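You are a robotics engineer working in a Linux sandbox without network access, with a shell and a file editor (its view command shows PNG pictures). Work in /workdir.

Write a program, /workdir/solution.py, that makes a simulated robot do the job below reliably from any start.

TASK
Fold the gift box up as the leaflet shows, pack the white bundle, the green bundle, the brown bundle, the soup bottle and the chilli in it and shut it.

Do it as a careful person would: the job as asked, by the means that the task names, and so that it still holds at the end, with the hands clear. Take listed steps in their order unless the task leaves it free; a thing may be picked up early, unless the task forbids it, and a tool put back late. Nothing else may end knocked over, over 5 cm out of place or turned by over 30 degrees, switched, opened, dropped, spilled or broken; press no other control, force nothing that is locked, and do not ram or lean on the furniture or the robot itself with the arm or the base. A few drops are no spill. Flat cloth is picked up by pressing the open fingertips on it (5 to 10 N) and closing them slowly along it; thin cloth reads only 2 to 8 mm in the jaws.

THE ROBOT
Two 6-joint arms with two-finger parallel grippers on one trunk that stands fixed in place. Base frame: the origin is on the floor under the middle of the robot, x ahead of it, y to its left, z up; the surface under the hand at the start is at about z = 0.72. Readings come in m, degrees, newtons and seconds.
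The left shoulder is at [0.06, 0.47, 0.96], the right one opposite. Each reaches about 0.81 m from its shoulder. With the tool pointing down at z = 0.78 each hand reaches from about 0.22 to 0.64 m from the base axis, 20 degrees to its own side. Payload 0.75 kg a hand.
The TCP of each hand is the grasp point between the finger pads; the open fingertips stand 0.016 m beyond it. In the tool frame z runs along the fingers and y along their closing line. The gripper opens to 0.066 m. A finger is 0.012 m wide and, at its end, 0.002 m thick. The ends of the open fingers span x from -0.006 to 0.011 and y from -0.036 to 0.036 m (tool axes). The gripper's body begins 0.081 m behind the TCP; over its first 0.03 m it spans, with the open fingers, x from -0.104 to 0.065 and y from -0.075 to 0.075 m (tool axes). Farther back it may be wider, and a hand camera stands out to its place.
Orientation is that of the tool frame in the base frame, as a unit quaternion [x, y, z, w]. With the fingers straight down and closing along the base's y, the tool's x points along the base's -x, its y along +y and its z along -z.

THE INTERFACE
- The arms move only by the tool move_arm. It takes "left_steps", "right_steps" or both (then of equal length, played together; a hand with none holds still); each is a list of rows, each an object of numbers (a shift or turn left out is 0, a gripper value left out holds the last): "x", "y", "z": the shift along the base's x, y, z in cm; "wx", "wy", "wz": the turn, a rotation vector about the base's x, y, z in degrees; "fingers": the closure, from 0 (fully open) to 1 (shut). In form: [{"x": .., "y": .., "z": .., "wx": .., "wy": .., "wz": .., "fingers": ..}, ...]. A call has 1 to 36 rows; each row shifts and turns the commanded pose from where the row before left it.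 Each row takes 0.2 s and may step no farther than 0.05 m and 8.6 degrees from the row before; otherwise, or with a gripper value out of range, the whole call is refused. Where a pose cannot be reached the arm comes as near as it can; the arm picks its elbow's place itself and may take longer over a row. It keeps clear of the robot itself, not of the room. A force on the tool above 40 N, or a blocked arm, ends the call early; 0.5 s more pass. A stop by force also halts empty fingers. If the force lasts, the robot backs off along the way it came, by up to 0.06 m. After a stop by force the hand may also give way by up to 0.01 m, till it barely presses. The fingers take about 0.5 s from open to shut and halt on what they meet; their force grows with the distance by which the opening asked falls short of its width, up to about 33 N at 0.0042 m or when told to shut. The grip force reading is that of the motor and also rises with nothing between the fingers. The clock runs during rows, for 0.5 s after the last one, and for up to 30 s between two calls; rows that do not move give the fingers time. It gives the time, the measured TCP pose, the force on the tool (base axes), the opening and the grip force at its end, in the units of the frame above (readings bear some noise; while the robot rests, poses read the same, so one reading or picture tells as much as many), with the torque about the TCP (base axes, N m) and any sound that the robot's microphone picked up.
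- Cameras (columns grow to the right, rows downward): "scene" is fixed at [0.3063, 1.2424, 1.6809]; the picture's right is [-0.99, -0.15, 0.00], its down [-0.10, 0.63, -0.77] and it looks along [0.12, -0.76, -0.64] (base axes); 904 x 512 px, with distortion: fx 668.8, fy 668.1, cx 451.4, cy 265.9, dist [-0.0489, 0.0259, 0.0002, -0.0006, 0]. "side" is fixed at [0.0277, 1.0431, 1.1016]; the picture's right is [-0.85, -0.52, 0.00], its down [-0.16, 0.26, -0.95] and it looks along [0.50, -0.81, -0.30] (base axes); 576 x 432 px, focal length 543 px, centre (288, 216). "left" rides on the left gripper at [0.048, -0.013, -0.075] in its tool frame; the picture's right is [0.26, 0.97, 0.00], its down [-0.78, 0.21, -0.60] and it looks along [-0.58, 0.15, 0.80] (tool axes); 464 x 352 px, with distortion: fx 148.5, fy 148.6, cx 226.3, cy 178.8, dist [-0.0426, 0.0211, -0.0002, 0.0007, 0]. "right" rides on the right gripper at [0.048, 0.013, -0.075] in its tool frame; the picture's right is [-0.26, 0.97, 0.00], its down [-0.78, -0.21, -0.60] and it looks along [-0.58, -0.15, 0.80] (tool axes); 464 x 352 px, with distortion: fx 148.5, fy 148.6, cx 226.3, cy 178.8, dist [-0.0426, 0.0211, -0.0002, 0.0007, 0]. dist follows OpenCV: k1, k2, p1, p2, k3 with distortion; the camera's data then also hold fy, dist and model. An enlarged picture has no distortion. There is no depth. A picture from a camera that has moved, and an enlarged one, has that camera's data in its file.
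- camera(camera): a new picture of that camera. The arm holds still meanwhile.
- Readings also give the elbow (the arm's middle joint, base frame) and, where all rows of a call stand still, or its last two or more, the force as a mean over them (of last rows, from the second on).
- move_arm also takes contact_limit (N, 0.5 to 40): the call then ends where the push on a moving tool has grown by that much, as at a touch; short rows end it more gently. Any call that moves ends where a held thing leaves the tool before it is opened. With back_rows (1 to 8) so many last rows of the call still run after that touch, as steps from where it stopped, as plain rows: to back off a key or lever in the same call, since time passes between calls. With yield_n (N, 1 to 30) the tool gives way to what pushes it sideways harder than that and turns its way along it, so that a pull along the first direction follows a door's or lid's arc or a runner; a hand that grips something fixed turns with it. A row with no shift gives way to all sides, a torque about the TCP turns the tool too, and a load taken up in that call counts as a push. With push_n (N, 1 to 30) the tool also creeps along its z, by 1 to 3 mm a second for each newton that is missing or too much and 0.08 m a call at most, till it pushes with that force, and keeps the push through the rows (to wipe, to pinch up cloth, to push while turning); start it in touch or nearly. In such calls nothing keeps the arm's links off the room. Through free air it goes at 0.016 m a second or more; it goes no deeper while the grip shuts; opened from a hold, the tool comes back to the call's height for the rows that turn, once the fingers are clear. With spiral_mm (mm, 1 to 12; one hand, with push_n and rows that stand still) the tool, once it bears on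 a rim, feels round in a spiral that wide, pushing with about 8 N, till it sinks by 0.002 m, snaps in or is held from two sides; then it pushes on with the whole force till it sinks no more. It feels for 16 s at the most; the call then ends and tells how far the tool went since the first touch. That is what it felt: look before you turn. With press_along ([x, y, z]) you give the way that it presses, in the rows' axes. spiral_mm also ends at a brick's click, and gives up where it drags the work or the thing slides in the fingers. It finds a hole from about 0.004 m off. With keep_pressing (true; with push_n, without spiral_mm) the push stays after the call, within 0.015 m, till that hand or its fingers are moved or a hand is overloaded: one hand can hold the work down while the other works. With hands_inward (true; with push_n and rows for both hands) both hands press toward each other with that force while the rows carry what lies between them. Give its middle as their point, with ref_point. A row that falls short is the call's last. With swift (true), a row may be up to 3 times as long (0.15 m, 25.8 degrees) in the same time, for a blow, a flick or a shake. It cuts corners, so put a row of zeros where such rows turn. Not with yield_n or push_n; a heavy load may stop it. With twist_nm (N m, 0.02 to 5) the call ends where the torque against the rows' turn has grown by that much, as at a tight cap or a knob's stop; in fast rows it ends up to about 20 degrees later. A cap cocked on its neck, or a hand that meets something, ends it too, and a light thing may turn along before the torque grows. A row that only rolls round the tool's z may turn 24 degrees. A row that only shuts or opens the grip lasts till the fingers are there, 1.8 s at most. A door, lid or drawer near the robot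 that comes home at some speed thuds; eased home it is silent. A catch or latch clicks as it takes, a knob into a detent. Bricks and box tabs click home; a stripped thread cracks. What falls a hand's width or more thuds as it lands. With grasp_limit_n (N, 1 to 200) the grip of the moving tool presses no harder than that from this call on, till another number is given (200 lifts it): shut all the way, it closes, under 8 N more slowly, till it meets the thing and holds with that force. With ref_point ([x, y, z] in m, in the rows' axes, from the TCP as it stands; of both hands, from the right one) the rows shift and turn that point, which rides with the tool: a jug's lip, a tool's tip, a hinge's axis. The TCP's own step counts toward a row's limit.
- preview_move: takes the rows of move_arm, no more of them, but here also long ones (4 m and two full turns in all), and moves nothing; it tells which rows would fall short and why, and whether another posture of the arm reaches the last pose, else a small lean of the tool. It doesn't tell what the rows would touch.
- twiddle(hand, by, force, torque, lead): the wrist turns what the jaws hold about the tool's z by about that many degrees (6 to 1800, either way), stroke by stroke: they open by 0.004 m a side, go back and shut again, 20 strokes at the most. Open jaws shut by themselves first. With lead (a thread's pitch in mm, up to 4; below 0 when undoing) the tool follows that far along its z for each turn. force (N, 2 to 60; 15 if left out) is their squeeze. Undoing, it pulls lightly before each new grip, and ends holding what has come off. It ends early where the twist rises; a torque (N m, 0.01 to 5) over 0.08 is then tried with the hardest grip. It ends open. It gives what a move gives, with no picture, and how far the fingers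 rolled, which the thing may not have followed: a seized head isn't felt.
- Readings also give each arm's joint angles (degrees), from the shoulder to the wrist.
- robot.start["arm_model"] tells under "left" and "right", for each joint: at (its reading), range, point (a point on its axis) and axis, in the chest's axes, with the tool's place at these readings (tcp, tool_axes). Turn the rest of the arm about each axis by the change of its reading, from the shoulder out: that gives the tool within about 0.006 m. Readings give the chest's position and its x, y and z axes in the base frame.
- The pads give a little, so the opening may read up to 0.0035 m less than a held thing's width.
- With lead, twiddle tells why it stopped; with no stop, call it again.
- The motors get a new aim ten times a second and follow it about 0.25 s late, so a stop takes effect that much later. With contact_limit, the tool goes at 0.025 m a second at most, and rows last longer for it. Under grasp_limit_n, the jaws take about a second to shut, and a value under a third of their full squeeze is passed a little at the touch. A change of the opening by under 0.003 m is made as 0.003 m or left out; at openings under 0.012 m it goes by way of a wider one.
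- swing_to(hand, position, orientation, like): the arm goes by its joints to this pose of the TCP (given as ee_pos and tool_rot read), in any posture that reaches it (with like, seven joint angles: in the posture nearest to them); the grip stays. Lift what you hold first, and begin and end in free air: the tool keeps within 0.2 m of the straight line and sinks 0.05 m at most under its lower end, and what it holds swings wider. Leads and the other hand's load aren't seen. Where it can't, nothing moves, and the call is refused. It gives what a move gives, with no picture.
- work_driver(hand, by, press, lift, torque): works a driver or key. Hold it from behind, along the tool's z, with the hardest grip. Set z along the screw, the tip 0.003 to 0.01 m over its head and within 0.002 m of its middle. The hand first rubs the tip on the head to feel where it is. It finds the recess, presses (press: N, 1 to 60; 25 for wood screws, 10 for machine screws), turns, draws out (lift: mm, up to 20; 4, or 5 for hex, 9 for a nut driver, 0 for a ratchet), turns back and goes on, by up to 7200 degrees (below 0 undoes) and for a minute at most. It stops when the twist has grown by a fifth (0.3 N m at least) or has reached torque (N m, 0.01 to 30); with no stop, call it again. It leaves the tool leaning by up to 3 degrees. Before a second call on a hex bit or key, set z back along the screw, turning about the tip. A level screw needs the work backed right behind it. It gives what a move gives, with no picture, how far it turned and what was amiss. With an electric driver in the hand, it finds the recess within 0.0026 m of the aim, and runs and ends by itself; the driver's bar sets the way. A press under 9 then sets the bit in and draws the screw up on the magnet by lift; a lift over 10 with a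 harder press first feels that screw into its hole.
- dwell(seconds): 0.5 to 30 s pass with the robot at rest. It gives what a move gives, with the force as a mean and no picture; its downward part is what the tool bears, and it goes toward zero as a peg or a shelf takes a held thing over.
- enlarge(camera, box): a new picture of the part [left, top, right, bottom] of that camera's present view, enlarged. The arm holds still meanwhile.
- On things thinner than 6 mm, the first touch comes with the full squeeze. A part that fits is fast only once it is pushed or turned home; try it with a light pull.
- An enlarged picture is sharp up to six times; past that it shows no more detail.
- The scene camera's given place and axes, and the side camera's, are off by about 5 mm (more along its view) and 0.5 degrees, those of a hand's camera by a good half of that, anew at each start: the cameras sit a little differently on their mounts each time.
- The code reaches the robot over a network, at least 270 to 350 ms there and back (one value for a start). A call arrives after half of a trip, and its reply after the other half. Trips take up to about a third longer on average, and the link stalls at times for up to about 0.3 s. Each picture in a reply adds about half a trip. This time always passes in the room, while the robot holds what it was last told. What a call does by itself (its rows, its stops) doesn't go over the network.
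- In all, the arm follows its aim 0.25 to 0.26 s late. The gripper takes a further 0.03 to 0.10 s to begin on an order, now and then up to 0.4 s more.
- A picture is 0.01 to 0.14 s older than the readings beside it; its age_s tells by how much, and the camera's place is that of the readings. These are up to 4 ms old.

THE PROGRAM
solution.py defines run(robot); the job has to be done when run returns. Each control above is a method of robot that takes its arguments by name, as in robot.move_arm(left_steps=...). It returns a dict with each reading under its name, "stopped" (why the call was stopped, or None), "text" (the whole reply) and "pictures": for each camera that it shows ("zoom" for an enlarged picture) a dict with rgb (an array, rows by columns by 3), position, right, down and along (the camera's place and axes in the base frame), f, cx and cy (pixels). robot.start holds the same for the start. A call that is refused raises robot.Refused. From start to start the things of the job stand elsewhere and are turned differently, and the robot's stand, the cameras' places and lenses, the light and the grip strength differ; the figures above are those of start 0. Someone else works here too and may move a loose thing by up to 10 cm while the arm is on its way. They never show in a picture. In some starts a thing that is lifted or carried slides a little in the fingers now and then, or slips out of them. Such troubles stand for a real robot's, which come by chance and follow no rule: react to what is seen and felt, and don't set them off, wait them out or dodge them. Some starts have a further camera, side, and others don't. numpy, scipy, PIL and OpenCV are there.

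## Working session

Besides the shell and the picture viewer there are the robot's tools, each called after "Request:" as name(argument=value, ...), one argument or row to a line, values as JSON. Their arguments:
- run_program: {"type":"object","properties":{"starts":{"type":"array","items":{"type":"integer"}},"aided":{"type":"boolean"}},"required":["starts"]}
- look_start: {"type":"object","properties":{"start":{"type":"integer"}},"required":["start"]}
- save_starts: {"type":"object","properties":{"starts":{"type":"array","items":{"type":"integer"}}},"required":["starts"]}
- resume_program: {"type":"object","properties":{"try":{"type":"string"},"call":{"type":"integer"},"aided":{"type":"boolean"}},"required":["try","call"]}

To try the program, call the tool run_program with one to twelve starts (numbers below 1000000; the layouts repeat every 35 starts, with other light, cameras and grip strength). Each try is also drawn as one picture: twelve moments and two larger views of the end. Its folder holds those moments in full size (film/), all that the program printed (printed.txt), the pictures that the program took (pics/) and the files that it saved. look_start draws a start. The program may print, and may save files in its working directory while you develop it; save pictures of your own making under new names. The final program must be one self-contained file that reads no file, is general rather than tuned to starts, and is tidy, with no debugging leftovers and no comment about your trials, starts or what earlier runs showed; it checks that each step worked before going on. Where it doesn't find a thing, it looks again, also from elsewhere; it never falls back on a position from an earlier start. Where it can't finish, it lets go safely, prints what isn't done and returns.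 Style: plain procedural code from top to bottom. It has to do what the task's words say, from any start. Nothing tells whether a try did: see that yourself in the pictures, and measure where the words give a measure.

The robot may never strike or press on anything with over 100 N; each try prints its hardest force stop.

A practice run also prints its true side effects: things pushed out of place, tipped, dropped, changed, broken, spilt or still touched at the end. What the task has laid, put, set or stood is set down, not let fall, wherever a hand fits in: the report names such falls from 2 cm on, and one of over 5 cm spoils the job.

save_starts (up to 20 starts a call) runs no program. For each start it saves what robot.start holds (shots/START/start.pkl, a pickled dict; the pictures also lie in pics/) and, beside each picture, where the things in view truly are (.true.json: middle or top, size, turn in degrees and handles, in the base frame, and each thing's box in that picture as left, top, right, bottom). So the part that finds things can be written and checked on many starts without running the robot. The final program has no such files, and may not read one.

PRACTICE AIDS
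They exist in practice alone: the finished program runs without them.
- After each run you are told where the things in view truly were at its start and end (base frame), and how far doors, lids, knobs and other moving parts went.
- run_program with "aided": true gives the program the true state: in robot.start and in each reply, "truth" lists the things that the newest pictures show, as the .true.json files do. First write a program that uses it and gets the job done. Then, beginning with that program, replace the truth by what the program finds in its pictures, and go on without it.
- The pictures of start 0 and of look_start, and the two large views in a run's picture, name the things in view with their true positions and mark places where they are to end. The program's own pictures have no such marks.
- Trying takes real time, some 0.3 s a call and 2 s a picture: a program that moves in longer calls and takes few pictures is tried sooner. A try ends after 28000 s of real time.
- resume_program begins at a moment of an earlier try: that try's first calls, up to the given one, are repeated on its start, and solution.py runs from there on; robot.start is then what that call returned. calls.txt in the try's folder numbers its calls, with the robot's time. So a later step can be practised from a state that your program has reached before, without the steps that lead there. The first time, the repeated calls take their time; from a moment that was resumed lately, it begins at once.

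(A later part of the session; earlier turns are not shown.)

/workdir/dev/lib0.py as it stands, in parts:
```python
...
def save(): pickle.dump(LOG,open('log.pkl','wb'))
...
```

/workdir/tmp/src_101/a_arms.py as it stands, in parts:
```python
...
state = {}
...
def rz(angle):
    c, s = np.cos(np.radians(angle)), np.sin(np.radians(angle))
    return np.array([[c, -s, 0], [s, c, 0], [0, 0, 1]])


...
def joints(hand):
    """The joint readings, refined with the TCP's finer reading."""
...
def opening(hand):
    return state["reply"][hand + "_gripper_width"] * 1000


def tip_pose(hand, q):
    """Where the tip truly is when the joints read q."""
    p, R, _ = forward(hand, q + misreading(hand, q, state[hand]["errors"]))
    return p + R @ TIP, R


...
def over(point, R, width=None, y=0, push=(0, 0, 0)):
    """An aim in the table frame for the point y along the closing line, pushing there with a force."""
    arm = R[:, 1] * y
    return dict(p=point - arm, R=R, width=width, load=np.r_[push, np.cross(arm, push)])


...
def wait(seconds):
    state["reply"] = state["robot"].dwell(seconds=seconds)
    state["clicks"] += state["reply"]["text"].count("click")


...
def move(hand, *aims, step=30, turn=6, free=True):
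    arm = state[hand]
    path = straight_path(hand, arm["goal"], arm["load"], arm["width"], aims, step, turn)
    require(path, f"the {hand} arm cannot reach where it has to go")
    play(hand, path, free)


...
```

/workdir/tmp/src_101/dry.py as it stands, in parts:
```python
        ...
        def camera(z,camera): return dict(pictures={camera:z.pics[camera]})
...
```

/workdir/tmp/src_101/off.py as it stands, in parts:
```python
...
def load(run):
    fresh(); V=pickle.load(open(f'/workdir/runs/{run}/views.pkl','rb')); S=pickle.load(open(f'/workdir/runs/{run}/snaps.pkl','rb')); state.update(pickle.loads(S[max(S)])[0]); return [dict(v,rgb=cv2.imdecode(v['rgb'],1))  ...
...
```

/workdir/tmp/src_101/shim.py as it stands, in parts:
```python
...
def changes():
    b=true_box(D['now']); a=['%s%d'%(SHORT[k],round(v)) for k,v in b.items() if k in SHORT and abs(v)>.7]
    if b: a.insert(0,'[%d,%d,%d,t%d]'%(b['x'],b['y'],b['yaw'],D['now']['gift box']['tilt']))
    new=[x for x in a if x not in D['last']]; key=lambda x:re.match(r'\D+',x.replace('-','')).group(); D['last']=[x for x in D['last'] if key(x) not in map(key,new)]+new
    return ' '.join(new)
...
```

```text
truly, parts that move: gift box front wall turns from 90 (shut) to 0 (open) degrees: -0 at the start, -0.1 to 90.5 on the way, 89.5 at the end; gift box wall top turns from 90 (shut) to 0 (open) degrees: -0 at the start, -0.2 to 97.3 on the way, 88.3 at the end; gift box right side turns from 90 (shut) to 0 (open) degrees: 0 at the start, 0 to 160.3 on the way, 89.5 at the end; gift box left side turns from 90 (shut) to 0 (open) degrees: 0 at the start, 0 to 155.6 on the way, 89.5 at the end; gift box inner wall turns from 90 (shut) to 0 (open) degrees: -0 at the start, -0 to 109.4 on the way, 91 at the end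; gift box back wall turns from 90 (shut) to 0 (open) degrees: -0 at the start, -0.8 to 90.5 on the way, 88.4 at the end; gift box right front ear turns from 90 (shut) to 0 (open) degrees: -0 at the start, -76.6 to 154.8 on the way, 89.6 at the end; gift box left front ear turns from 90 (shut) to 0 (open) degrees: -0 at the start, -61.6 to 155.1 on the way, 89.6 at the end
The box is folded, packed and shut.

start 51006: the program ran to its end; ended at 1887 s after 781 calls; force stops 0; side effects: none; picture: runs/102_start51006/film.png
truly, at the start (base frame, m): gift box middle [0.418, 0.134, 0.721], turned -30.0 degrees; white bundle middle [0.46, -0.124, 0.73], turned -3.0 degrees; gift box inside top [0.419, 0.136, 0.723], turned -30.0 degrees; green bundle middle [0.512, -0.406, 0.73], turned 12.0 degrees; brown bundle middle [0.364, -0.271, 0.73], turned -141.0 degrees; soup bottle middle [0.599, -0.291, 0.732], turned -38.0 degrees; chilli middle [0.546, -0.189, 0.733], turned -116.0 degrees; gift box front wall middle [0.364, 0.04, 0.721], turned to -0.0 degrees (shut 90.0, open 0.0); gift box wall top middle [0.349, 0.014, 0.721], turned to -0.0 degrees (shut 90.0, open 0.0); gift box inner wall middle [0.335, -0.011, 0.721], turned to -0.0 degrees (shut 90.0, open 0.0); gift box left front ear middle [0.253, 0.104, 0.721], turned to -0.0 degrees (shut 90.0, open 0.0); gift box right front ear middle [0.476, -0.022, 0.721], turned to -0.0 degrees (shut 90.0, open 0.0); gift box left side middle [0.306, 0.198, 0.721], turned to 0.0 degrees (shut 90.0, open 0.0); gift box right side middle [0.529, 0.071, 0.721], turned to 0.0 degrees (shut 90.0, open 0.0); gift box back wall middle [0.471, 0.229, 0.721], turned to -0.0 degrees (shut 90.0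, open 0.0); gift box left back ear middle [0.36, 0.291, 0.721], turned to 0.0 degrees (shut 90.0, open 0.0)
truly, at the end (base frame, m): gift box middle [0.403, -0.064, 0.721], turned 1.0 degrees; white bundle middle [0.402, -0.111, 0.733], turned 2.0 degrees; gift box inside top [0.403, -0.062, 0.723], turned 1.0 degrees; green bundle middle [0.402, -0.08, 0.733], turned 1.0 degrees; brown bundle middle [0.402, -0.052, 0.733], turned 1.0 degrees; soup bottle middle [0.428, -0.014, 0.735], turned 2.0 degrees; chilli middle [0.348, -0.011, 0.736], turned 125.0 degrees; gift box wall top middle [0.405, -0.142, 0.775], turned to 88.9 degrees (shut 90.0, open 0.0); gift box left front ear middle [0.332, -0.144, 0.748], turned to 89.6 degrees (shut 90.0, open 0.0); gift box front wall middle [0.405, -0.146, 0.748], turned to 89.5 degrees (shut 90.0, open 0.0); gift box inner wall middle [0.405, -0.139, 0.749], turned to 90.4 degrees (shut 90.0, open 0.0); gift box lid flap middle [0.405, -0.134, 0.752], turned to 87.3 degrees (shut 90.0, open 0.0); gift box right front ear middle [0.477, -0.141, 0.748], turned to 89.6 degrees (shut 90.0, open 0.0); gift box lid middle [0.403, -0.057, 0.774], turned to 92.4 degrees (shut 90.0, open 0.0); gift box left lid wing middle [0.307, -0.062, 0.754], turned to 92.7 degrees (shut 90.0, open 0.0); gift box left side middle [0.302, -0.066, 0.748], turned to 89.5 degrees (shut 90.0, open 0.0)
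truly, parts that move: gift box front wall turns from 90 (shut) to 0 (open) degrees: -0 at the start, -0.1 to 90.5 on the way, 89.5 at the end; gift box wall top turns from 90 (shut) to 0 (open) degrees: -0 at the start, -0.3 to 97.9 on the way, 88.9 at the end; gift box inner wall turns from 90 (shut) to 0 (open) degrees: -0 at the start, -0.1 to 109.1 on the way, 90.4 at the end; gift box left front ear turns from 90 (shut) to 0 (open) degrees: -0 at the start, -67.6 to 161 on the way, 89.6 at the end; gift box right front ear turns from 90 (shut) to 0 (open) degrees: -0 at the start, -76.9 to 153.7 on the way, 89.6 at the end; gift box left side turns from 90 (shut) to 0 (open) degrees: 0 at the start, 0 to 157.5 on the way, 89.5 at the end; gift box right side turns from 90 (shut) to 0 (open) degrees: 0 at the start, 0 to 160.4 on the way, 89.4 at the end; gift box back wall turns from 90 (shut) to 0 (open) degrees: -0 at the start, -0.6 to 90.5 on the way, 87.6 at the end
The box is folded, packed and shut.

start 52024: the program ran to its end; ended at 1917 s after 812 calls; force stops 0; side effects: none; picture: runs/102_start52024/film.png
truly, at the start (base frame, m): gift box middle [0.36, 0.316, 0.721], turned 21.0 degrees; white bundle middle [0.363, 0.026, 0.73], turned -13.0 degrees; gift box inside top [0.359, 0.317, 0.723], turned 21.0 degrees; green bundle middle [0.319, -0.107, 0.73], turned -16.0 degrees; brown bundle middle [0.432, -0.242, 0.73], turned 18.0 degrees; soup bottle middle [0.512, -0.068, 0.732], turned 67.0 degrees; chilli middle [0.581, -0.08, 0.733], turned -174.0 degrees; gift box front wall middle [0.399, 0.215, 0.721], turned to -0.0 degrees (shut 90.0, open 0.0); gift box wall top middle [0.41, 0.187, 0.721], turned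 to -0.0 degrees (shut 90.0, open 0.0); gift box inner wall middle [0.42, 0.159, 0.721], turned to -0.0 degrees (shut 90.0, open 0.0); gift box left front ear middle [0.279, 0.17, 0.721], turned to -0.0 degrees (shut 90.0, open 0.0); gift box left side middle [0.24, 0.27, 0.721], turned to 0.0 degrees (shut 90.0, open 0.0); gift box right front ear middle [0.518, 0.261, 0.721], turned to -0.0 degrees (shut 90.0, open 0.0); gift box right side middle [0.48, 0.362, 0.721], turned to 0.0 degrees (shut 90.0, open 0.0); gift box back wall middle [0.321, 0.417, 0.721], turned to -0.0 degrees (shut 90.0, open 0.0); gift box left back ear middle [0.202, 0.37, 0.721], turned to 0.0 degrees (shut 90.0, open 0.0)
truly, at the end (base frame, m): gift box middle [0.401, -0.08, 0.721], turned -1.0 degrees; white bundle middle [0.397, -0.129, 0.733], turned -1.0 degrees; gift box inside top [0.401, -0.079, 0.723], turned -1.0 degrees; green bundle middle [0.403, -0.098, 0.733], turned -2.0 degrees; brown bundle middle [0.403, -0.07, 0.733], turned 178.0 degrees; soup bottle middle [0.431, -0.034, 0.735], turned 178.0 degrees; chilli middle [0.35, -0.027, 0.736], turned -56.0 degrees; gift box wall top middle [0.399, -0.159, 0.775], turned to 89.4 degrees (shut 90.0, open 0.0); gift box front wall middle [0.399, -0.162, 0.748], turned to 89.5 degrees (shut 90.0, open 0.0); gift box left front ear middle [0.327, -0.157, 0.748], turned to 89.6 degrees (shut 90.0, open 0.0); gift box inner wall middle [0.399, -0.155, 0.749], turned to 89.9 degrees (shut 90.0, open 0.0); gift box lid flap middle [0.399, -0.152, 0.746], turned to 87.7 degrees (shut 90.0, open 0.0); gift box right front ear middle [0.472, -0.161, 0.748], turned to 89.6 degrees (shut 90.0, open 0.0); gift box lid middle [0.401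, -0.075, 0.771], turned to 92.4 degrees (shut 90.0, open 0.0); gift box left lid wing middle [0.305, -0.076, 0.751], turned to 92.2 degrees (shut 90.0, open 0.0); gift box left side middle [0.299, -0.078, 0.748], turned to 89.5 degrees (shut 90.0, open 0.0)
truly, parts that move: gift box front wall turns from 90 (shut) to 0 (open) degrees: -0 at the start, -0.1 to 90.5 on the way, 89.5 at the end; gift box wall top turns from 90 (shut) to 0 (open) degrees: -0 at the start, -0.1 to 97.2 on the way, 89.4 at the end; gift box inner wall turns from 90 (shut) to 0 (open) degrees: -0 at the start, -0 to 110.2 on the way, 89.9 at the end; gift box left front ear turns from 90 (shut) to 0 (open) degrees: -0 at the start, -65.2 to 156.4 on the way, 89.6 at the end; gift box left side turns from 90 (shut) to 0 (open) degrees: 0 at the start, 0 to 156.7 on the way, 89.5 at the end; gift box right front ear turns from 90 (shut) to 0 (open) degrees: -0 at the start, -78.4 to 154.2 on the way, 89.6 at the end; gift box right side turns from 90 (shut) to 0 (open) degrees: 0 at the start, 0 to 160.9 on the way, 89.5 at the end; gift box back wall turns from 90 (shut) to 0 (open) degrees: -0 at the start, -0.6 to 90.5 on the way, 90 at the end
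The box is folded, packed and shut.

start 53006: the program ran to its end; ended at 1895 s after 821 calls; force stops 0; side effects: none; picture: runs/102_start53006/film.png
truly, at the start (base frame, m): gift box middle [0.383, 0.34, 0.721], turned 12.0 degrees; white bundle middle [0.361, 0.064, 0.73], turned 19.0 degrees; gift box inside top [0.382, 0.341, 0.723], turned 12.0 degrees; green bundle middle [0.329, -0.133, 0.73], turned -118.0 degrees; brown bundle middle [0.502, -0.109, 0.73], turned -118.0 degrees; soup bottle middle [0.514, 0.054, 0.732], turned 25.0 degrees; chilli middle [0.556, 0.129, 0.733], turned 54.0 degrees; gift box right side middle [0.508, 0.366, 0.721], turned to 0.0 degrees (shut 90.0, open 0.0); gift box right back ear middle [0.486, 0.471, 0.721], turned to 0.0 degrees (shut 90.0, open 0.0); gift box back wall middle [0.361, 0.446, 0.721], turned to -0.0 degrees (shut 90.0, open 0.0); leaflet middle [0.687, 0.416, 0.853], turned -80.0 degrees; gift box inner wall middle [0.417, 0.176, 0.721], turned to -0.0 degrees (shut 90.0, open 0.0); gift box right front ear middle [0.53, 0.261, 0.721], turned to -0.0 degrees (shut 90.0, open 0.0); gift box front wall middle [0.405, 0.234, 0.721], turned to -0.0 degrees (shut 90.0, open 0.0); gift box right lid wing middle [0.454, 0.574, 0.721], turned to 0.0 degrees (shut 90.0, open 0.0); gift box lid middle [0.34, 0.547, 0.721], turned to 0.0 degrees (shut 90.0, open 0.0)
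truly, at the end (base frame, m): gift box middle [0.404, -0.063, 0.721], turned 0.0 degrees; white bundle middle [0.404, -0.11, 0.733], turned -179.0 degrees; gift box inside top [0.404, -0.061, 0.723], turned 0.0 degrees; green bundle middle [0.404, -0.08, 0.733], turned 1.0 degrees; brown bundle middle [0.402, -0.05, 0.733], turned 0.0 degrees; soup bottle middle [0.429, -0.014, 0.735], turned 0.0 degrees; chilli middle [0.351, -0.013, 0.736], turned -142.0 degrees; gift box wall top middle [0.404, -0.141, 0.774], turned to 91.3 degrees (shut 90.0, open 0.0); gift box front wall middle [0.404, -0.144, 0.748], turned to 89.5 degrees (shut 90.0, open 0.0); gift box left front ear middle [0.332, -0.141, 0.748], turned to 89.6 degrees (shut 90.0, open 0.0); gift box inner wall middle [0.404, -0.137, 0.748], turned to 88.0 degrees (shut 90.0, open 0.0); gift box lid flap middle [0.404, -0.134, 0.746], turned to 87.2 degrees (shut 90.0, open 0.0); gift box right front ear middle [0.477, -0.14, 0.748], turned to 89.6 degrees (shut 90.0, open 0.0); gift box lid middle [0.404, -0.057, 0.771], turned to 92.9 degrees (shut 90.0, open 0.0); gift box left lid wing middle [0.307, -0.06, 0.751], turned to 92.0 degrees (shut 90.0, open 0.0); gift box left side middle [0.302, -0.063, 0.748], turned to 89.5 degrees (shut 90.0, open 0.0)
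truly, parts that move: gift box right side turns from 90 (shut) to 0 (open) degrees: 0 at the start, 0 to 160.3 on the way, 89.5 at the end; gift box right back ear turns from 90 (shut) to 0 (open) degrees: 0 at the start, -76.5 to 155.4 on the way, 89.6 at the end; gift box back wall turns from 90 (shut) to 0 (open) degrees: -0 at the start, -0.3 to 90.5 on the way, 89.6 at the end; gift box inner wall turns from 90 (shut) to 0 (open) degrees: -0 at the start, -0 to 110.6 on the way, 88 at the end; gift box right front ear turns from 90 (shut) to 0 (open) degrees: -0 at the start, -76.5 to 155.4 on the way, 89.6 at the end; gift box front wall turns from 90 (shut) to 0 (open) degrees: -0 at the start, -0.1 to 90.5 on the way, 89.5 at the end; gift box right lid wing turns from 90 (shut) to 0 (open) degrees: 0 at the start, 0 to 172 on the way, 91.6 at the end; gift box lid turns from 90 (shut) to 0 (open) degrees: 0 at the start, -0.5 to 92.9 on the way, 92.9 at the end
The box is folded, packed and shut.

start 54024: the program ran to its end; ended at 1907 s after 813 calls; force stops 0; side effects: none; picture: runs/102_start54024/film.png
truly, at the start (base frame, m): gift box middle [0.35, 0.23, 0.721], turned 16.0 degrees; white bundle middle [0.394, -0.033, 0.73], turned 17.0 degrees; gift box inside top [0.35, 0.232, 0.723], turned 16.0 degrees; green bundle middle [0.362, -0.106, 0.73], turned -4.0 degrees; brown bundle middle [0.402, -0.234, 0.73], turned 57.0 degrees; soup bottle middle [0.586, 0.027, 0.732], turned -14.0 degrees; chilli middle [0.52, -0.135, 0.733], turned 33.0 degrees; gift box inner wall middle [0.396, 0.069, 0.721], turned to -0.0 degrees (shut 90.0, open 0.0); gift box wall top middle [0.388, 0.097, 0.721], turned to -0.0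 degrees (shut 90.0, open 0.0); gift box left front ear middle [0.257, 0.092, 0.721], turned to -0.0 degrees (shut 90.0, open 0.0); gift box front wall middle [0.38, 0.126, 0.721], turned to -0.0 degrees (shut 90.0, open 0.0); gift box left side middle [0.227, 0.195, 0.721], turned to 0.0 degrees (shut 90.0, open 0.0); gift box right front ear middle [0.503, 0.162, 0.721], turned to -0.0 degrees (shut 90.0, open 0.0); gift box right side middle [0.473, 0.266, 0.721], turned to 0.0 degrees (shut 90.0, open 0.0); gift box back wall middle [0.32, 0.334, 0.721], turned to -0.0 degrees (shut 90.0, open 0.0); gift box left back ear middle [0.198, 0.299, 0.721], turned to 0.0 degrees (shut 90.0, open 0.0)
truly, at the end (base frame, m): gift box middle [0.398, -0.06, 0.721], turned 0.0 degrees; white bundle middle [0.399, -0.113, 0.733], turned 180.0 degrees; gift box inside top [0.398, -0.058, 0.723], turned 0.0 degrees; green bundle middle [0.396, -0.077, 0.733], turned 0.0 degrees; brown bundle middle [0.397, -0.048, 0.733], turned 180.0 degrees; soup bottle middle [0.424, -0.011, 0.735], turned 0.0 degrees; chilli middle [0.344, -0.008, 0.736], turned -117.0 degrees; gift box wall top middle [0.399, -0.139, 0.775], turned to 85.6 degrees (shut 90.0, open 0.0); gift box front wall middle [0.399, -0.142, 0.748], turned to 89.5 degrees (shut 90.0, open 0.0); gift box left front ear middle [0.326, -0.139, 0.748], turned to 89.6 degrees (shut 90.0, open 0.0); gift box inner wall middle [0.399, -0.135, 0.749], turned to 93.6 degrees (shut 90.0, open 0.0); gift box lid flap middle [0.399, -0.131, 0.746], turned to 88.0 degrees (shut 90.0, open 0.0); gift box right front ear middle [0.471, -0.138, 0.748], turned to 89.6 degrees (shut 90.0, open 0.0); gift box lid middle [0.398,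 -0.055, 0.771], turned to 92.2 degrees (shut 90.0, open 0.0); gift box left lid wing middle [0.302, -0.058, 0.751], turned to 92.0 degrees (shut 90.0, open 0.0); gift box left side middle [0.297, -0.06, 0.748], turned to 89.5 degrees (shut 90.0, open 0.0)
truly, parts that move: gift box inner wall turns from 90 (shut) to 0 (open) degrees: -0 at the start, -0 to 108.9 on the way, 93.6 at the end; gift box wall top turns from 90 (shut) to 0 (open) degrees: -0 at the start, -0 to 97.7 on the way, 85.6 at the end; gift box left front ear turns from 90 (shut) to 0 (open) degrees: -0 at the start, -69.7 to 159.9 on the way, 89.6 at the end; gift box front wall turns from 90 (shut) to 0 (open) degrees: -0 at the start, -0.1 to 90.5 on the way, 89.5 at the end; gift box left side turns from 90 (shut) to 0 (open) degrees: 0 at the start, 0 to 158.1 on the way, 89.5 at the end; gift box right front ear turns from 90 (shut) to 0 (open) degrees: -0 at the start, -77 to 152.7 on the way, 89.6 at the end; gift box right side turns from 90 (shut) to 0 (open) degrees: 0 at the start, 0 to 160.5 on the way, 89.4 at the end; gift box back wall turns from 90 (shut) to 0 (open) degrees: -0 at the start, -0.7 to 90.5 on the way, 90.2 at the end
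The box is folded, packed and shut.

start 55006: the program ran to its end; ended at 1844 s after 787 calls; force stops 0; side effects: gift noodles was dropped, not set down; brown bundle was let fall 6 cm into its place; picture: runs/102_start55006/film.png
truly, at the start (base frame, m): gift box middle [0.402, 0.144, 0.721], turned 0.0 degrees; white bundle middle [0.465, -0.148, 0.73], turned -171.0 degrees; gift box inside top [0.402, 0.146, 0.723], turned 0.0 degrees; green bundle middle [0.522, -0.049, 0.73], turned -162.0 degrees; brown bundle middle [0.437, -0.222, 0.73], turned -4.0 degrees; soup bottle middle [0.492, -0.289, 0.732], turned -177.0 degrees; chilli middle [0.613, -0.29, 0.733], turned 24.0 degrees; gift box front wall middle [0.402, 0.036, 0.721], turned to -0.0 degrees (shut 90.0, open 0.0); gift box wall top middle [0.402, 0.006, 0.721], turned to -0.0 degrees (shut 90.0, open 0.0); gift box left front ear middle [0.274, 0.037, 0.722], turned to -0.0 degrees (shut 90.0, open 0.0); gift box inner wall middle [0.402, -0.024, 0.721], turned to 0.0 degrees (shut 90.0, open 0.0); gift box left side middle [0.274, 0.144, 0.721], turned to -0.0 degrees (shut 90.0, open 0.0); gift box right front ear middle [0.53, 0.036, 0.721], turned to -0.0 degrees (shut 90.0, open 0.0); gift box right side middle [0.53, 0.144, 0.721], turned to 0.0 degrees (shut 90.0, open 0.0); gift box back wall middle [0.403, 0.252, 0.721], turned to -0.0 degrees (shut 90.0, open 0.0); gift box left back ear middle [0.275, 0.252, 0.721], turned to 0.0 degrees (shut 90.0, open 0.0)
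truly, at the end (base frame, m): gift box middle [0.4, -0.067, 0.721], turned 0.0 degrees; white bundle middle [0.401, -0.11, 0.733], turned 0.0 degrees; gift box inside top [0.4, -0.066, 0.723], turned 0.0 degrees; green bundle middle [0.398, -0.082, 0.733], turned -180.0 degrees; brown bundle middle [0.401, -0.056, 0.733], turned -1.0 degrees; soup bottle middle [0.424, -0.018, 0.735], turned 1.0 degrees; chilli middle [0.346, -0.015, 0.736], turned 57.0 degrees; gift box wall top middle [0.401, -0.146, 0.774], turned to 91.2 degrees (shut 90.0, open 0.0); gift box front wall middle [0.401, -0.149, 0.748], turned to 89.5 degrees (shut 90.0, open 0.0); gift box left front ear middle [0.328, -0.146, 0.748], turned to 89.6 degrees (shut 90.0, open 0.0); gift box inner wall middle [0.401, -0.142, 0.748], turned to 88.0 degrees (shut 90.0, open 0.0); gift box lid flap middle [0.401, -0.138, 0.746], turned to 85.5 degrees (shut 90.0, open 0.0); gift box right front ear middle [0.473, -0.145, 0.748], turned to 89.6 degrees (shut 90.0, open 0.0); gift box lid middle [0.4, -0.061, 0.771], turned to 94.3 degrees (shut 90.0, open 0.0); gift box left side middle [0.299, -0.068, 0.748], turned to 89.6 degrees (shut 90.0, open 0.0); gift box left lid wing middle [0.304, -0.064, 0.751], turned to 92.5 degrees (shut 90.0, open 0.0)
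truly, parts that move: gift box front wall turns from 90 (shut) to 0 (open) degrees: -0 at the start, -0.1 to 90.5 on the way, 89.5 at the end; gift box wall top turns from 90 (shut) to 0 (open) degrees: -0 at the start, -0.2 to 97.9 on the way, 91.2 at the end; gift box left front ear turns from 90 (shut) to 0 (open) degrees: -0 at the start, -72.1 to 154.3 on the way, 89.6 at the end; gift box inner wall turns from 90 (shut) to 0 (open) degrees: 0 at the start, 0 to 110.6 on the way, 88 at the end; gift box left side turns from 90 (shut) to 0 (open) degrees: -0 at the start, -0 to 158.9 on the way, 89.6 at the end; gift box right front ear turns from 90 (shut) to 0 (open) degrees: -0 at the start, -78.1 to 158.3 on the way, 89.6 at the end; gift box right side turns from 90 (shut) to 0 (open) degrees: 0 at the start, 0 to 160.8 on the way, 89.6 at the end; gift box back wall turns from 90 (shut) to 0 (open) degrees: -0 at the start, -0.9 to 90.5 on the way, 88.1 at the end
The brown bundle slipped from the fingers.
The box is folded, packed and shut.

start 56025: the program ran to its end; ended at 1946 s after 838 calls; force stops 0; side effects: none; picture: runs/102_start56025/film.png
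truly, at the start (base frame, m): gift box middle [0.394, 0.221, 0.721], turned 31.0 degrees; white bundle middle [0.405, -0.026, 0.73], turned 176.0 degrees; gift box inside top [0.393, 0.222, 0.723], turned 31.0 degrees; green bundle middle [0.393, -0.108, 0.73], turned -11.0 degrees; brown bundle middle [0.35, -0.174, 0.73], turned 0.0 degrees; soup bottle middle [0.59, -0.108, 0.732], turned 132.0 degrees; chilli middle [0.283, -0.233, 0.733], turned 115.0 degrees; gift box front wall middle [0.449, 0.127, 0.721], turned to -0.0 degrees (shut 90.0, open 0.0); gift box left side middle [0.284, 0.155, 0.721], turned to 0.0 degrees (shut 90.0, open 0.0); gift box wall top middle [0.464, 0.101, 0.721], turned to -0.0 degrees (shut 90.0, open 0.0); gift box left front ear middle [0.339, 0.063, 0.721], turned to -0.0 degrees (shut 90.0, open 0.0); gift box back wall middle [0.339, 0.314, 0.721], turned to -0.0 degrees (shut 90.0, open 0.0); gift box inner wall middle [0.479, 0.076, 0.721], turned to -0.0 degrees (shut 90.0, open 0.0); gift box left back ear middle [0.229, 0.248, 0.721], turned to 0.0 degrees (shut 90.0, open 0.0); gift box right side middle [0.505, 0.286, 0.721], turned to 0.0 degrees (shut 90.0, open 0.0); gift box right front ear middle [0.559, 0.193, 0.721], turned to -0.0 degrees (shut 90.0, open 0.0)
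truly, at the end (base frame, m): gift box middle [0.402, -0.074, 0.721], turned -2.0 degrees; white bundle middle [0.402, -0.122, 0.733], turned 179.0 degrees; green bundle middle [0.403, -0.097, 0.733], turned -1.0 degrees; brown bundle middle [0.403, -0.063, 0.733], turned 177.0 degrees; soup bottle middle [0.435, -0.027, 0.735], turned 178.0 degrees; chilli middle [0.351, -0.02, 0.736], turned -6.0 degrees; gift box wall top middle [0.399, -0.153, 0.775], turned to 87.9 degrees (shut 90.0, open 0.0); gift box front wall middle [0.399, -0.156, 0.748], turned to 89.5 degrees (shut 90.0, open 0.0); gift box left front ear middle [0.327, -0.15, 0.748], turned to 89.6 degrees (shut 90.0, open 0.0); gift box inner wall middle [0.399, -0.149, 0.749], turned to 91.3 degrees (shut 90.0, open 0.0); gift box lid flap middle [0.399, -0.146, 0.746], turned to 88.1 degrees (shut 90.0, open 0.0); gift box right front ear middle [0.471, -0.155, 0.748], turned to 89.6 degrees (shut 90.0, open 0.0); gift box lid middle [0.402, -0.07, 0.771], turned to 92.1 degrees (shut 90.0, open 0.0); gift box left lid wing middle [0.306, -0.069, 0.751], turned to 91.8 degrees (shut 90.0, open 0.0); gift box left side middle [0.3, -0.071, 0.748], turned to 89.5 degrees (shut 90.0, open 0.0); gift box right lid wing middle [0.498, -0.076, 0.751], turned to 92.8 degrees (shut 90.0, open 0.0)
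truly, parts that move: gift box front wall turns from 90 (shut) to 0 (open) degrees: -0 at the start, -0.1 to 90.5 on the way, 89.5 at the end; gift box left side turns from 90 (shut) to 0 (open) degrees: 0 at the start, 0 to 150.5 on the way, 89.5 at the end; gift box wall top turns from 90 (shut) to 0 (open) degrees: -0 at the start, -0.1 to 97.6 on the way, 87.9 at the end; gift box left front ear turns from 90 (shut) to 0 (open) degrees: -0 at the start, -43.5 to 156 on the way, 89.6 at the end; gift box back wall turns from 90 (shut) to 0 (open) degrees: -0 at the start, -0.6 to 90.5 on the way, 90.3 at the end; gift box inner wall turns from 90 (shut) to 0 (open) degrees: -0 at the start, -0 to 109.1 on the way, 91.3 at the end; gift box left back ear turns from 90 (shut) to 0 (open) degrees: 0 at the start, -43.5 to 156.3 on the way, 89.8 at the end; gift box right side turns from 90 (shut) to 0 (open) degrees: 0 at the start, 0 to 160.4 on the way, 89.5 at the end
The box is folded, packed and shut.

start 57007: the program ran to its end; ended at 1826 s after 784 calls; force stops 0; side effects: none; picture: runs/102_start57007/film.png
truly, at the start (base frame, m): gift box middle [0.355, 0.122, 0.721], turned 13.0 degrees; white bundle middle [0.495, -0.343, 0.73], turned 87.0 degrees; gift box inside top [0.354, 0.123, 0.723], turned 13.0 degrees; green bundle middle [0.394, -0.214, 0.73], turned -4.0 degrees; brown bundle middle [0.639, -0.149, 0.73], turned -68.0 degrees; soup bottle middle [0.316, -0.303, 0.732], turned -4.0 degrees; chilli middle [0.522, -0.088, 0.733], turned 174.0 degrees; gift box front wall middle [0.379, 0.016, 0.721], turned to -0.0 degrees (shut 90.0, open 0.0); gift box wall top middle [0.386, -0.013, 0.721], turned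 to -0.0 degrees (shut 90.0, open 0.0); gift box inner wall middle [0.393, -0.041, 0.721], turned to -0.0 degrees (shut 90.0, open 0.0); gift box left front ear middle [0.254, -0.012, 0.721], turned to -0.0 degrees (shut 90.0, open 0.0); gift box left side middle [0.23, 0.093, 0.721], turned to 0.0 degrees (shut 90.0, open 0.0); gift box right front ear middle [0.504, 0.046, 0.721], turned to -0.0 degrees (shut 90.0, open 0.0); gift box right side middle [0.479, 0.151, 0.721], turned to 0.0 degrees (shut 90.0, open 0.0); gift box back wall middle [0.33, 0.227, 0.721], turned to -0.0 degrees (shut 90.0, open 0.0); gift box left back ear middle [0.206, 0.197, 0.721], turned to 0.0 degrees (shut 90.0, open 0.0)
truly, at the end (base frame, m): gift box middle [0.4, -0.063, 0.721], turned -2.0 degrees; white bundle middle [0.397, -0.11, 0.733], turned 178.0 degrees; gift box inside top [0.4, -0.061, 0.723], turned -2.0 degrees; green bundle middle [0.399, -0.079, 0.733], turned -2.0 degrees; brown bundle middle [0.401, -0.049, 0.733], turned -2.0 degrees; soup bottle middle [0.431, -0.015, 0.735], turned -2.0 degrees; chilli middle [0.35, -0.013, 0.736], turned -122.0 degrees; gift box wall top middle [0.398, -0.141, 0.775], turned to 89.9 degrees (shut 90.0, open 0.0); gift box front wall middle [0.397, -0.145, 0.748], turned to 89.5 degrees (shut 90.0, open 0.0); gift box left front ear middle [0.325, -0.139, 0.748], turned to 89.6 degrees (shut 90.0, open 0.0); gift box inner wall middle [0.398, -0.138, 0.748], turned to 89.3 degrees (shut 90.0, open 0.0); gift box lid flap middle [0.398, -0.134, 0.748], turned to 87.2 degrees (shut 90.0, open 0.0); gift box right front ear middle [0.47, -0.143, 0.748], turned to 89.6 degrees (shut 90.0, open 0.0); gift box lid middle [0.4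, -0.057, 0.772], turned to 92.8 degrees (shut 90.0, open 0.0); gift box left lid wing middle [0.303, -0.057, 0.752], turned to 90.5 degrees (shut 90.0, open 0.0); gift box left side middle [0.298, -0.06, 0.748], turned to 89.5 degrees (shut 90.0, open 0.0)
truly, parts that move: gift box front wall turns from 90 (shut) to 0 (open) degrees: -0 at the start, -0.1 to 90.5 on the way, 89.5 at the end; gift box wall top turns from 90 (shut) to 0 (open) degrees: -0 at the start, -0.3 to 97.2 on the way, 89.9 at the end; gift box inner wall turns from 90 (shut) to 0 (open) degrees: -0 at the start, -0 to 109.1 on the way, 89.3 at the end; gift box left front ear turns from 90 (shut) to 0 (open) degrees: -0 at the start, -60.4 to 155.9 on the way, 89.6 at the end; gift box left side turns from 90 (shut) to 0 (open) degrees: 0 at the start, 0 to 155.3 on the way, 89.5 at the end; gift box right front ear turns from 90 (shut) to 0 (open) degrees: -0 at the start, -77.6 to 154 on the way, 89.6 at the end; gift box right side turns from 90 (shut) to 0 (open) degrees: 0 at the start, 0 to 160.7 on the way, 89.5 at the end; gift box back wall turns from 90 (shut) to 0 (open) degrees: -0 at the start, -0.9 to 90.5 on the way, 88.9 at the end
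The box is folded, packed and shut.

start 58024: the program ran to its end; ended at 2215 s after 946 calls; force stops 0; side effects: none; picture: runs/102_start58024/film.png
truly, at the start (base frame, m): gift box middle [0.355, 0.148, 0.721], turned -4.0 degrees; white bundle middle [0.316, -0.141, 0.73], turned 9.0 degrees; gift box inside top [0.355, 0.15, 0.723], turned -4.0 degrees; green bundle middle [0.349, -0.242, 0.73], turned 11.0 degrees; brown bundle middle [0.575, -0.209, 0.73], turned 90.0 degrees; soup bottle middle [0.493, -0.243, 0.732], turned 51.0 degrees; chilli middle [0.635, -0.222, 0.733], turned 76.0 degrees; gift box front wall middle [0.347, 0.04, 0.721], turned to -0.0 degrees (shut 90.0, open 0.0); gift box wall top middle [0.345, 0.01, 0.721], turned to -0.0 degrees (shut 90.0, open 0.0); gift box inner wall middle [0.343, -0.019, 0.721], turned to -0.0 degrees (shut 90.0, open 0.0); gift box left front ear middle [0.219, 0.05, 0.721], turned to -0.0 degrees (shut 90.0, open 0.0); gift box left side middle [0.228, 0.158, 0.721], turned to 0.0 degrees (shut 90.0, open 0.0); gift box right front ear middle [0.475, 0.031, 0.721], turned to -0.0 degrees (shut 90.0, open 0.0); gift box right side middle [0.483, 0.138, 0.721], turned to 0.0 degrees (shut 90.0, open 0.0); gift box back wall middle [0.364, 0.256, 0.721], turned to -0.0 degrees (shut 90.0, open 0.0); gift box left back ear middle [0.236, 0.265, 0.721], turned to 0.0 degrees (shut 90.0, open 0.0)
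truly, at the end (base frame, m): gift box middle [0.402, -0.061, 0.721], turned 1.0 degrees; white bundle middle [0.403, -0.107, 0.733], turned -179.0 degrees; gift box inside top [0.402, -0.06, 0.723], turned 1.0 degrees; green bundle middle [0.404, -0.08, 0.733], turned -179.0 degrees; brown bundle middle [0.403, -0.048, 0.733], turned -180.0 degrees; soup bottle middle [0.432, -0.013, 0.735], turned 180.0 degrees; chilli middle [0.35, -0.009, 0.736], turned 47.0 degrees; gift box wall top middle [0.403, -0.14, 0.775], turned to 89.2 degrees (shut 90.0, open 0.0); gift box front wall middle [0.403, -0.143, 0.748], turned to 89.5 degrees (shut 90.0, open 0.0); gift box left front ear middle [0.33, -0.14, 0.748], turned to 89.6 degrees (shut 90.0, open 0.0); gift box inner wall middle [0.403, -0.136, 0.749], turned to 90.0 degrees (shut 90.0, open 0.0); gift box lid flap middle [0.403, -0.133, 0.746], turned to 88.1 degrees (shut 90.0, open 0.0); gift box right front ear middle [0.475, -0.139, 0.748], turned to 89.6 degrees (shut 90.0, open 0.0); gift box lid middle [0.402, -0.057, 0.771], turned to 92.2 degrees (shut 90.0, open 0.0); gift box left lid wing middle [0.306, -0.06, 0.751], turned to 92.8 degrees (shut 90.0, open 0.0); gift box left side middle [0.3, -0.062, 0.748], turned to 89.5 degrees (shut 90.0, open 0.0)
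truly, parts that move: gift box front wall turns from 90 (shut) to 0 (open) degrees: -0 at the start, -0.1 to 90.5 on the way, 89.5 at the end; gift box wall top turns from 90 (shut) to 0 (open) degrees: -0 at the start, -0 to 96.8 on the way, 89.2 at the end; gift box inner wall turns from 90 (shut) to 0 (open) degrees: -0 at the start, -0 to 108.8 on the way, 90 at the end; gift box left front ear turns from 90 (shut) to 0 (open) degrees: -0 at the start, -71.2 to 156 on the way, 89.6 at the end; gift box left side turns from 90 (shut) to 0 (open) degrees: 0 at the start, 0 to 158.6 on the way, 89.5 at the end; gift box right front ear turns from 90 (shut) to 0 (open) degrees: -0 at the start, -76.2 to 153.6 on the way, 89.6 at the end; gift box right side turns from 90 (shut) to 0 (open) degrees: 0 at the start, 0 to 160.2 on the way, 89.5 at the end; gift box back wall turns from 90 (shut) to 0 (open) degrees: -0 at the start, -0.8 to 90.5 on the way, 90.3 at the end
The box is folded, packed and shut.

start 59009: the program ran to its end; ended at 1991 s after 854 calls; force stops 0; side effects: none; picture: runs/102_start59009/film.png
truly, at the start (base frame, m): gift box middle [0.347, 0.285, 0.721], turned -11.0 degrees; white bundle middle [0.398, 0.051, 0.73], turned 15.0 degrees; gift box inside top [0.347, 0.286, 0.723], turned -11.0 degrees; green bundle middle [0.356, -0.032, 0.73], turned 0.0 degrees; brown bundle middle [0.349, -0.189, 0.73], turned 96.0 degrees; soup bottle middle [0.634, 0.097, 0.732], turned -82.0 degrees; chilli middle [0.55, -0.011, 0.733], turned 46.0 degrees; gift box front wall middle [0.327, 0.178, 0.721], turned to -0.0 degrees (shut 90.0, open 0.0); gift box wall top middle [0.322, 0.149, 0.721], turned to -0.0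 degrees (shut 90.0, open 0.0); gift box inner wall middle [0.316, 0.12, 0.721], turned to -0.0 degrees (shut 90.0, open 0.0); gift box right front ear middle [0.453, 0.155, 0.721], turned to -0.0 degrees (shut 90.0, open 0.0); gift box right side middle [0.473, 0.261, 0.721], turned to 0.0 degrees (shut 90.0, open 0.0); gift box left front ear middle [0.201, 0.203, 0.721], turned to -0.0 degrees (shut 90.0, open 0.0); gift box left side middle [0.221, 0.308, 0.721], turned to 0.0 degrees (shut 90.0, open 0.0); gift box back wall middle [0.367, 0.391, 0.721], turned to -0.0 degrees (shut 90.0, open 0.0); gift box right back ear middle [0.493, 0.367, 0.721], turned to 0.0 degrees (shut 90.0, open 0.0)
truly, at the end (base frame, m): gift box middle [0.408, -0.06, 0.721], turned -2.0 degrees; white bundle middle [0.404, -0.109, 0.733], turned 177.0 degrees; gift box inside top [0.408, -0.059, 0.723], turned -2.0 degrees; green bundle middle [0.405, -0.085, 0.734], turned 177.0 degrees; brown bundle middle [0.407, -0.048, 0.733], turned 177.0 degrees; soup bottle middle [0.436, -0.015, 0.735], turned -3.0 degrees; chilli middle [0.359, -0.005, 0.736], turned -168.0 degrees; gift box wall top middle [0.405, -0.139, 0.775], turned to 89.7 degrees (shut 90.0, open 0.0); gift box front wall middle [0.405, -0.142, 0.748], turned to 89.5 degrees (shut 90.0, open 0.0); gift box left front ear middle [0.333, -0.136, 0.748], turned to 89.6 degrees (shut 90.0, open 0.0); gift box inner wall middle [0.405, -0.135, 0.748], turned to 89.6 degrees (shut 90.0, open 0.0); gift box lid flap middle [0.406, -0.131, 0.752], turned to 87.3 degrees (shut 90.0, open 0.0); gift box right front ear middle [0.478, -0.142, 0.748], turned to 89.6 degrees (shut 90.0, open 0.0); gift box lid middle [0.409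, -0.053, 0.774], turned to 92.4 degrees (shut 90.0, open 0.0); gift box left lid wing middle [0.312, -0.053, 0.754], turned to 91.4 degrees (shut 90.0, open 0.0); gift box left side middle [0.307, -0.057, 0.748], turned to 89.5 degrees (shut 90.0, open 0.0)
truly, parts that move: gift box front wall turns from 90 (shut) to 0 (open) degrees: -0 at the start, -0.1 to 90.5 on the way, 89.5 at the end; gift box wall top turns from 90 (shut) to 0 (open) degrees: -0 at the start, -0.2 to 96.9 on the way, 89.7 at the end; gift box inner wall turns from 90 (shut) to 0 (open) degrees: -0 at the start, -0.1 to 109.5 on the way, 89.6 at the end; gift box right front ear turns from 90 (shut) to 0 (open) degrees: -0 at the start, -77.5 to 155.7 on the way, 89.6 at the end; gift box right side turns from 90 (shut) to 0 (open) degrees: 0 at the start, 0 to 160.6 on the way, 89.5 at the end; gift box left front ear turns from 90 (shut) to 0 (open) degrees: -0 at the start, -55 to 154.1 on the way, 89.6 at the end; gift box left side turns from 90 (shut) to 0 (open) degrees: 0 at the start, 0 to 153.7 on the way, 89.5 at the end; gift box back wall turns from 90 (shut) to 0 (open) degrees: -0 at the start, -0.2 to 90.5 on the way, 87.6 at the end
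The box is folded, packed and shut.
```

```bash
cd /workdir && python3 - <<'E'
from PIL import Image, ImageDraw
import glob,json
f=sorted(glob.glob("runs/102_start55006/pics/*_right.png"))[-18:-10]
W,H=464,352
im=Image.new("RGB",(W*4,H*2))
for i,n in enumerate(f):
    p=Image.open(n).convert("RGB")
    ImageDraw.Draw(p).text((5,5),n.split("/")[-1],fill=(255,0,0))
    im.paste(p,((i%4)*W,(i//4)*H))
im.resize((1600,607)).save("tmp/slip55006.png")
L=[l.split() for l in open("runs/102_start55006/calls.txt")]
print(" ".join(f"{b[0]}{b[3][0]}{float(b[1])-float(a[1]):.1f}" for a,b in zip(L[620:705],L[621:706])))
E
```

```text
622d1.4 623c0.4 624m2.4 625m1.7 626m1.9 627m2.5 628m1.9 629m4.6 630d1.3 631c0.5 632m2.5 633m1.9 634m1.2 635m2.2 636m1.8 637d1.4 638c0.4 639d2.0 640c0.3 641m4.5 642d1.5 643c0.4 644m2.4 645m1.8 646m1.9 647m2.8 648m1.8 649m4.1 650d1.4 651c0.4 652m2.4 653m1.8 654m1.2 655m2.1 656m1.3 657d1.3 658c0.4 659d2.1 660c0.4 661m8.5 662m1.9 663d1.3 664c0.4 665m2.1 666m1.6 667m1.9 668m2.5 669m1.9 670m6.2 671m0.9 672m1.4 673d1.3 674c0.5 675m2.4 676m1.9 677m1.8 678d1.4 679c0.5 680d2.0 681c0.3 682m2.7 683d1.4 684c0.4 685m2.3 686m2.1 687m2.0 688m1.7 689m2.4 690m1.6 691d1.4 692c0.4 693m2.4 694m2.0 695m1.2 696m2.2 697m1.8 698d1.4 699c0.3 700d2.0 701c0.3 702m8.5 703m1.6 704d1.4 705c0.4 706m2.4
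```

View /workdir/tmp/slip55006.png

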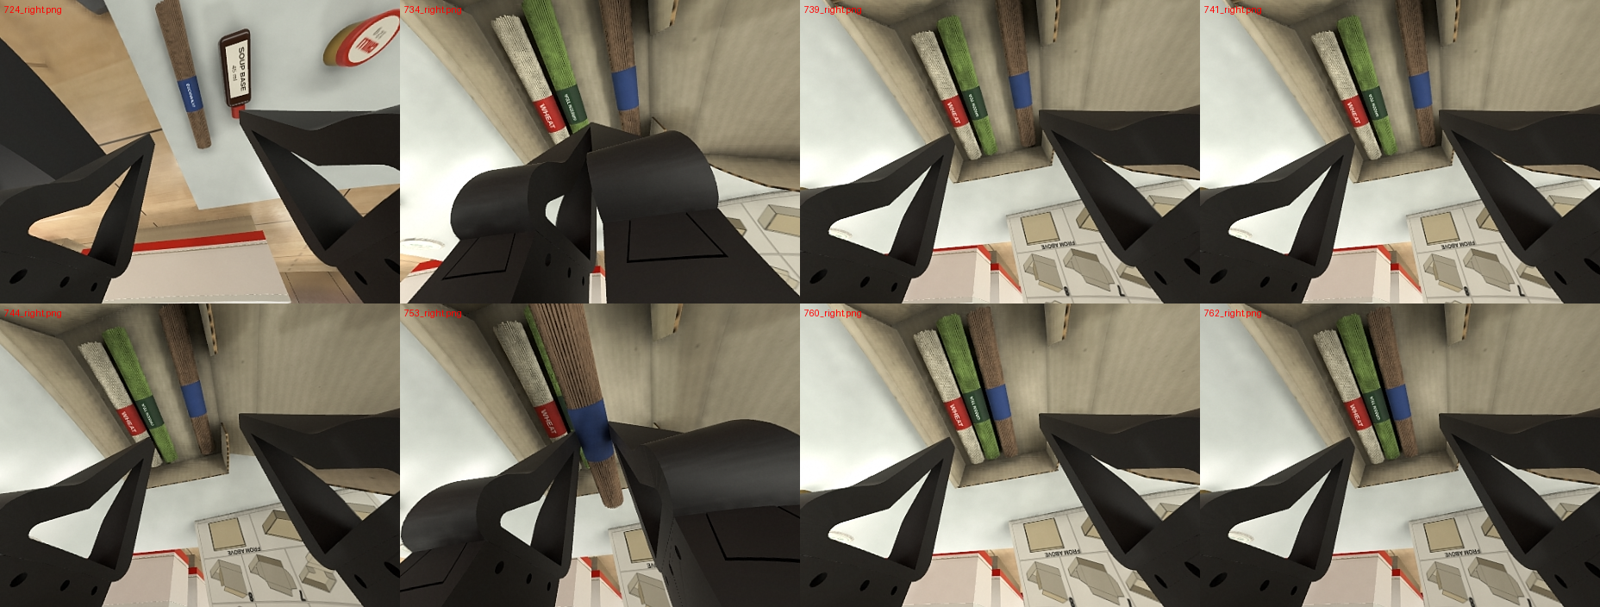

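```bash
cd /workdir/src && python3 - <<'E'
import json
for n in (724,734):
    d=json.load(open(f"../runs/102_start55006/pics/{n}_right.json")); print(n,d["position"],d["along"])
E
cat > x_slip.py <<'E'
def main():
    r=state['robot']
    say([l for l in r.start['text'].split('\n') if l.startswith(('stopped','right_ee','right_con','right_gr','right_fi','sound','heard')) or 'thud' in l])
    def log(tag):
        t=D['truth'].get('brown bundle'); p,R=tip_pose('right',joints('right'))
        say(tag,state['reply']['t'],p,opening('right'),state['reply']['right_finger_force'],t and (np.array(t['centre'])*1000-[0,0,720],t['yaw'],t.get('tilt')),changes()[:24])
    r.camera(camera='scene'); wait(0.5); log('start')
    if opening('right')<10: return
    state['right']['width']=0
    p,R=tip_pose('right',joints('right'))
    h=np.degrees(np.arctan2(-R[0,1],R[1,1])); say('heading',h,R[:,2]*57)
    for s in (0.3,0.6,0.7,0.76,0.8,0.84,0.88,0.92,1):
        move('right',over(p+s*(np.array([401,-50,p[2]])-p),rz(-h*s)@R),turn=8); log(s)
E
./mk x_slip.py
```

```text
724 [0.3254, -0.5055, 0.9194] [-0.1132, -0.5823, -0.805]
734 [0.3559, -0.0402, 0.8955] [0.5853, -0.1055, -0.8039]
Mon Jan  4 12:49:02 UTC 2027
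```

Request:
resume_program(
  try="102_start55006",
  call=669,
  aided=true,
)

```text
start 55006: the program ran to its end; ended at 1619 s after 12 calls; force stops 0; side effects: gift noodles was dropped, not set down; brown bundle was let fall 7 cm into its place; picture: runs/103_start55006/film.png
truly, at the start (base frame, m): gift box middle [0.402, 0.144, 0.721], turned 0.0 degrees; white bundle middle [0.465, -0.148, 0.73], turned -171.0 degrees; gift box inside top [0.402, 0.146, 0.723], turned 0.0 degrees; green bundle middle [0.522, -0.049, 0.73], turned -162.0 degrees; brown bundle middle [0.437, -0.222, 0.73], turned -4.0 degrees; soup bottle middle [0.492, -0.289, 0.732], turned -177.0 degrees; chilli middle [0.613, -0.29, 0.733], turned 24.0 degrees; gift box front wall middle [0.402, 0.036, 0.721], turned to -0.0 degrees (shut 90.0, open 0.0); gift box wall top middle [0.402, 0.006, 0.721], turned to -0.0 degrees (shut 90.0, open 0.0); gift box left front ear middle [0.274, 0.037, 0.722], turned to -0.0 degrees (shut 90.0, open 0.0); gift box inner wall middle [0.402, -0.024, 0.721], turned to 0.0 degrees (shut 90.0, open 0.0); gift box left side middle [0.274, 0.144, 0.721], turned to -0.0 degrees (shut 90.0, open 0.0); gift box right front ear middle [0.53, 0.036, 0.721], turned to -0.0 degrees (shut 90.0, open 0.0); gift box right side middle [0.53, 0.144, 0.721], turned to 0.0 degrees (shut 90.0, open 0.0); gift box back wall middle [0.403, 0.252, 0.721], turned to -0.0 degrees (shut 90.0, open 0.0); gift box left back ear middle [0.275, 0.252, 0.721], turned to 0.0 degrees (shut 90.0, open 0.0)
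truly, at the end (base frame, m): gift box middle [0.401, -0.065, 0.721], turned 0.0 degrees; white bundle middle [0.402, -0.108, 0.733], turned 0.0 degrees; gift box inside top [0.401, -0.063, 0.723], turned 0.0 degrees; green bundle middle [0.399, -0.077, 0.733], turned -179.0 degrees; brown bundle middle [0.407, 0.001, 0.734], turned 0.0 degrees; soup bottle middle [0.372, -0.546, 0.732], turned -90.0 degrees; chilli middle [0.496, -0.545, 0.733], turned 146.0 degrees; gift box wall top middle [0.401, -0.144, 0.774], turned to 91.3 degrees (shut 90.0, open 0.0); gift box inner wall middle [0.401, -0.14, 0.748], turned to 87.9 degrees (shut 90.0, open 0.0); gift box front wall middle [0.401, -0.147, 0.748], turned to 89.5 degrees (shut 90.0, open 0.0); gift box right back ear middle [0.473, 0.017, 0.748], turned to 84.0 degrees (shut 90.0, open 0.0); gift box right side middle [0.503, -0.064, 0.748], turned to 89.3 degrees (shut 90.0, open 0.0); gift box left back ear middle [0.328, 0.016, 0.748], turned to 84.3 degrees (shut 90.0, open 0.0); gift box back wall middle [0.4, 0.04, 0.735], turned to 30.2 degrees (shut 90.0, open 0.0); gift box left side middle [0.299, -0.066, 0.748], turned to 89.5 degrees (shut 90.0, open 0.0); gift box right front ear middle [0.474, -0.143, 0.748], turned to 89.6 degrees (shut 90.0, open 0.0)
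truly, parts that move: gift box front wall turns from 90 (shut) to 0 (open) degrees: -0 at the start, -0.1 to 90.5 on the way, 89.5 at the end; gift box wall top turns from 90 (shut) to 0 (open) degrees: -0 at the start, -0.2 to 97.9 on the way, 91.3 at the end; gift box left front ear turns from 90 (shut) to 0 (open) degrees: -0 at the start, -72.1 to 154.3 on the way, 89.6 at the end; gift box inner wall turns from 90 (shut) to 0 (open) degrees: 0 at the start, 0 to 110.6 on the way, 87.9 at the end; gift box left side turns from 90 (shut) to 0 (open) degrees: -0 at the start, -0 to 158.9 on the way, 89.5 at the end; gift box right front ear turns from 90 (shut) to 0 (open) degrees: -0 at the start, -78.1 to 158.3 on the way, 89.6 at the end; gift box right side turns from 90 (shut) to 0 (open) degrees: 0 at the start, 0 to 160.8 on the way, 89.3 at the end; gift box back wall turns from 90 (shut) to 0 (open) degrees: -0 at the start, -0.9 to 70 on the way, 30.2 at the end
```

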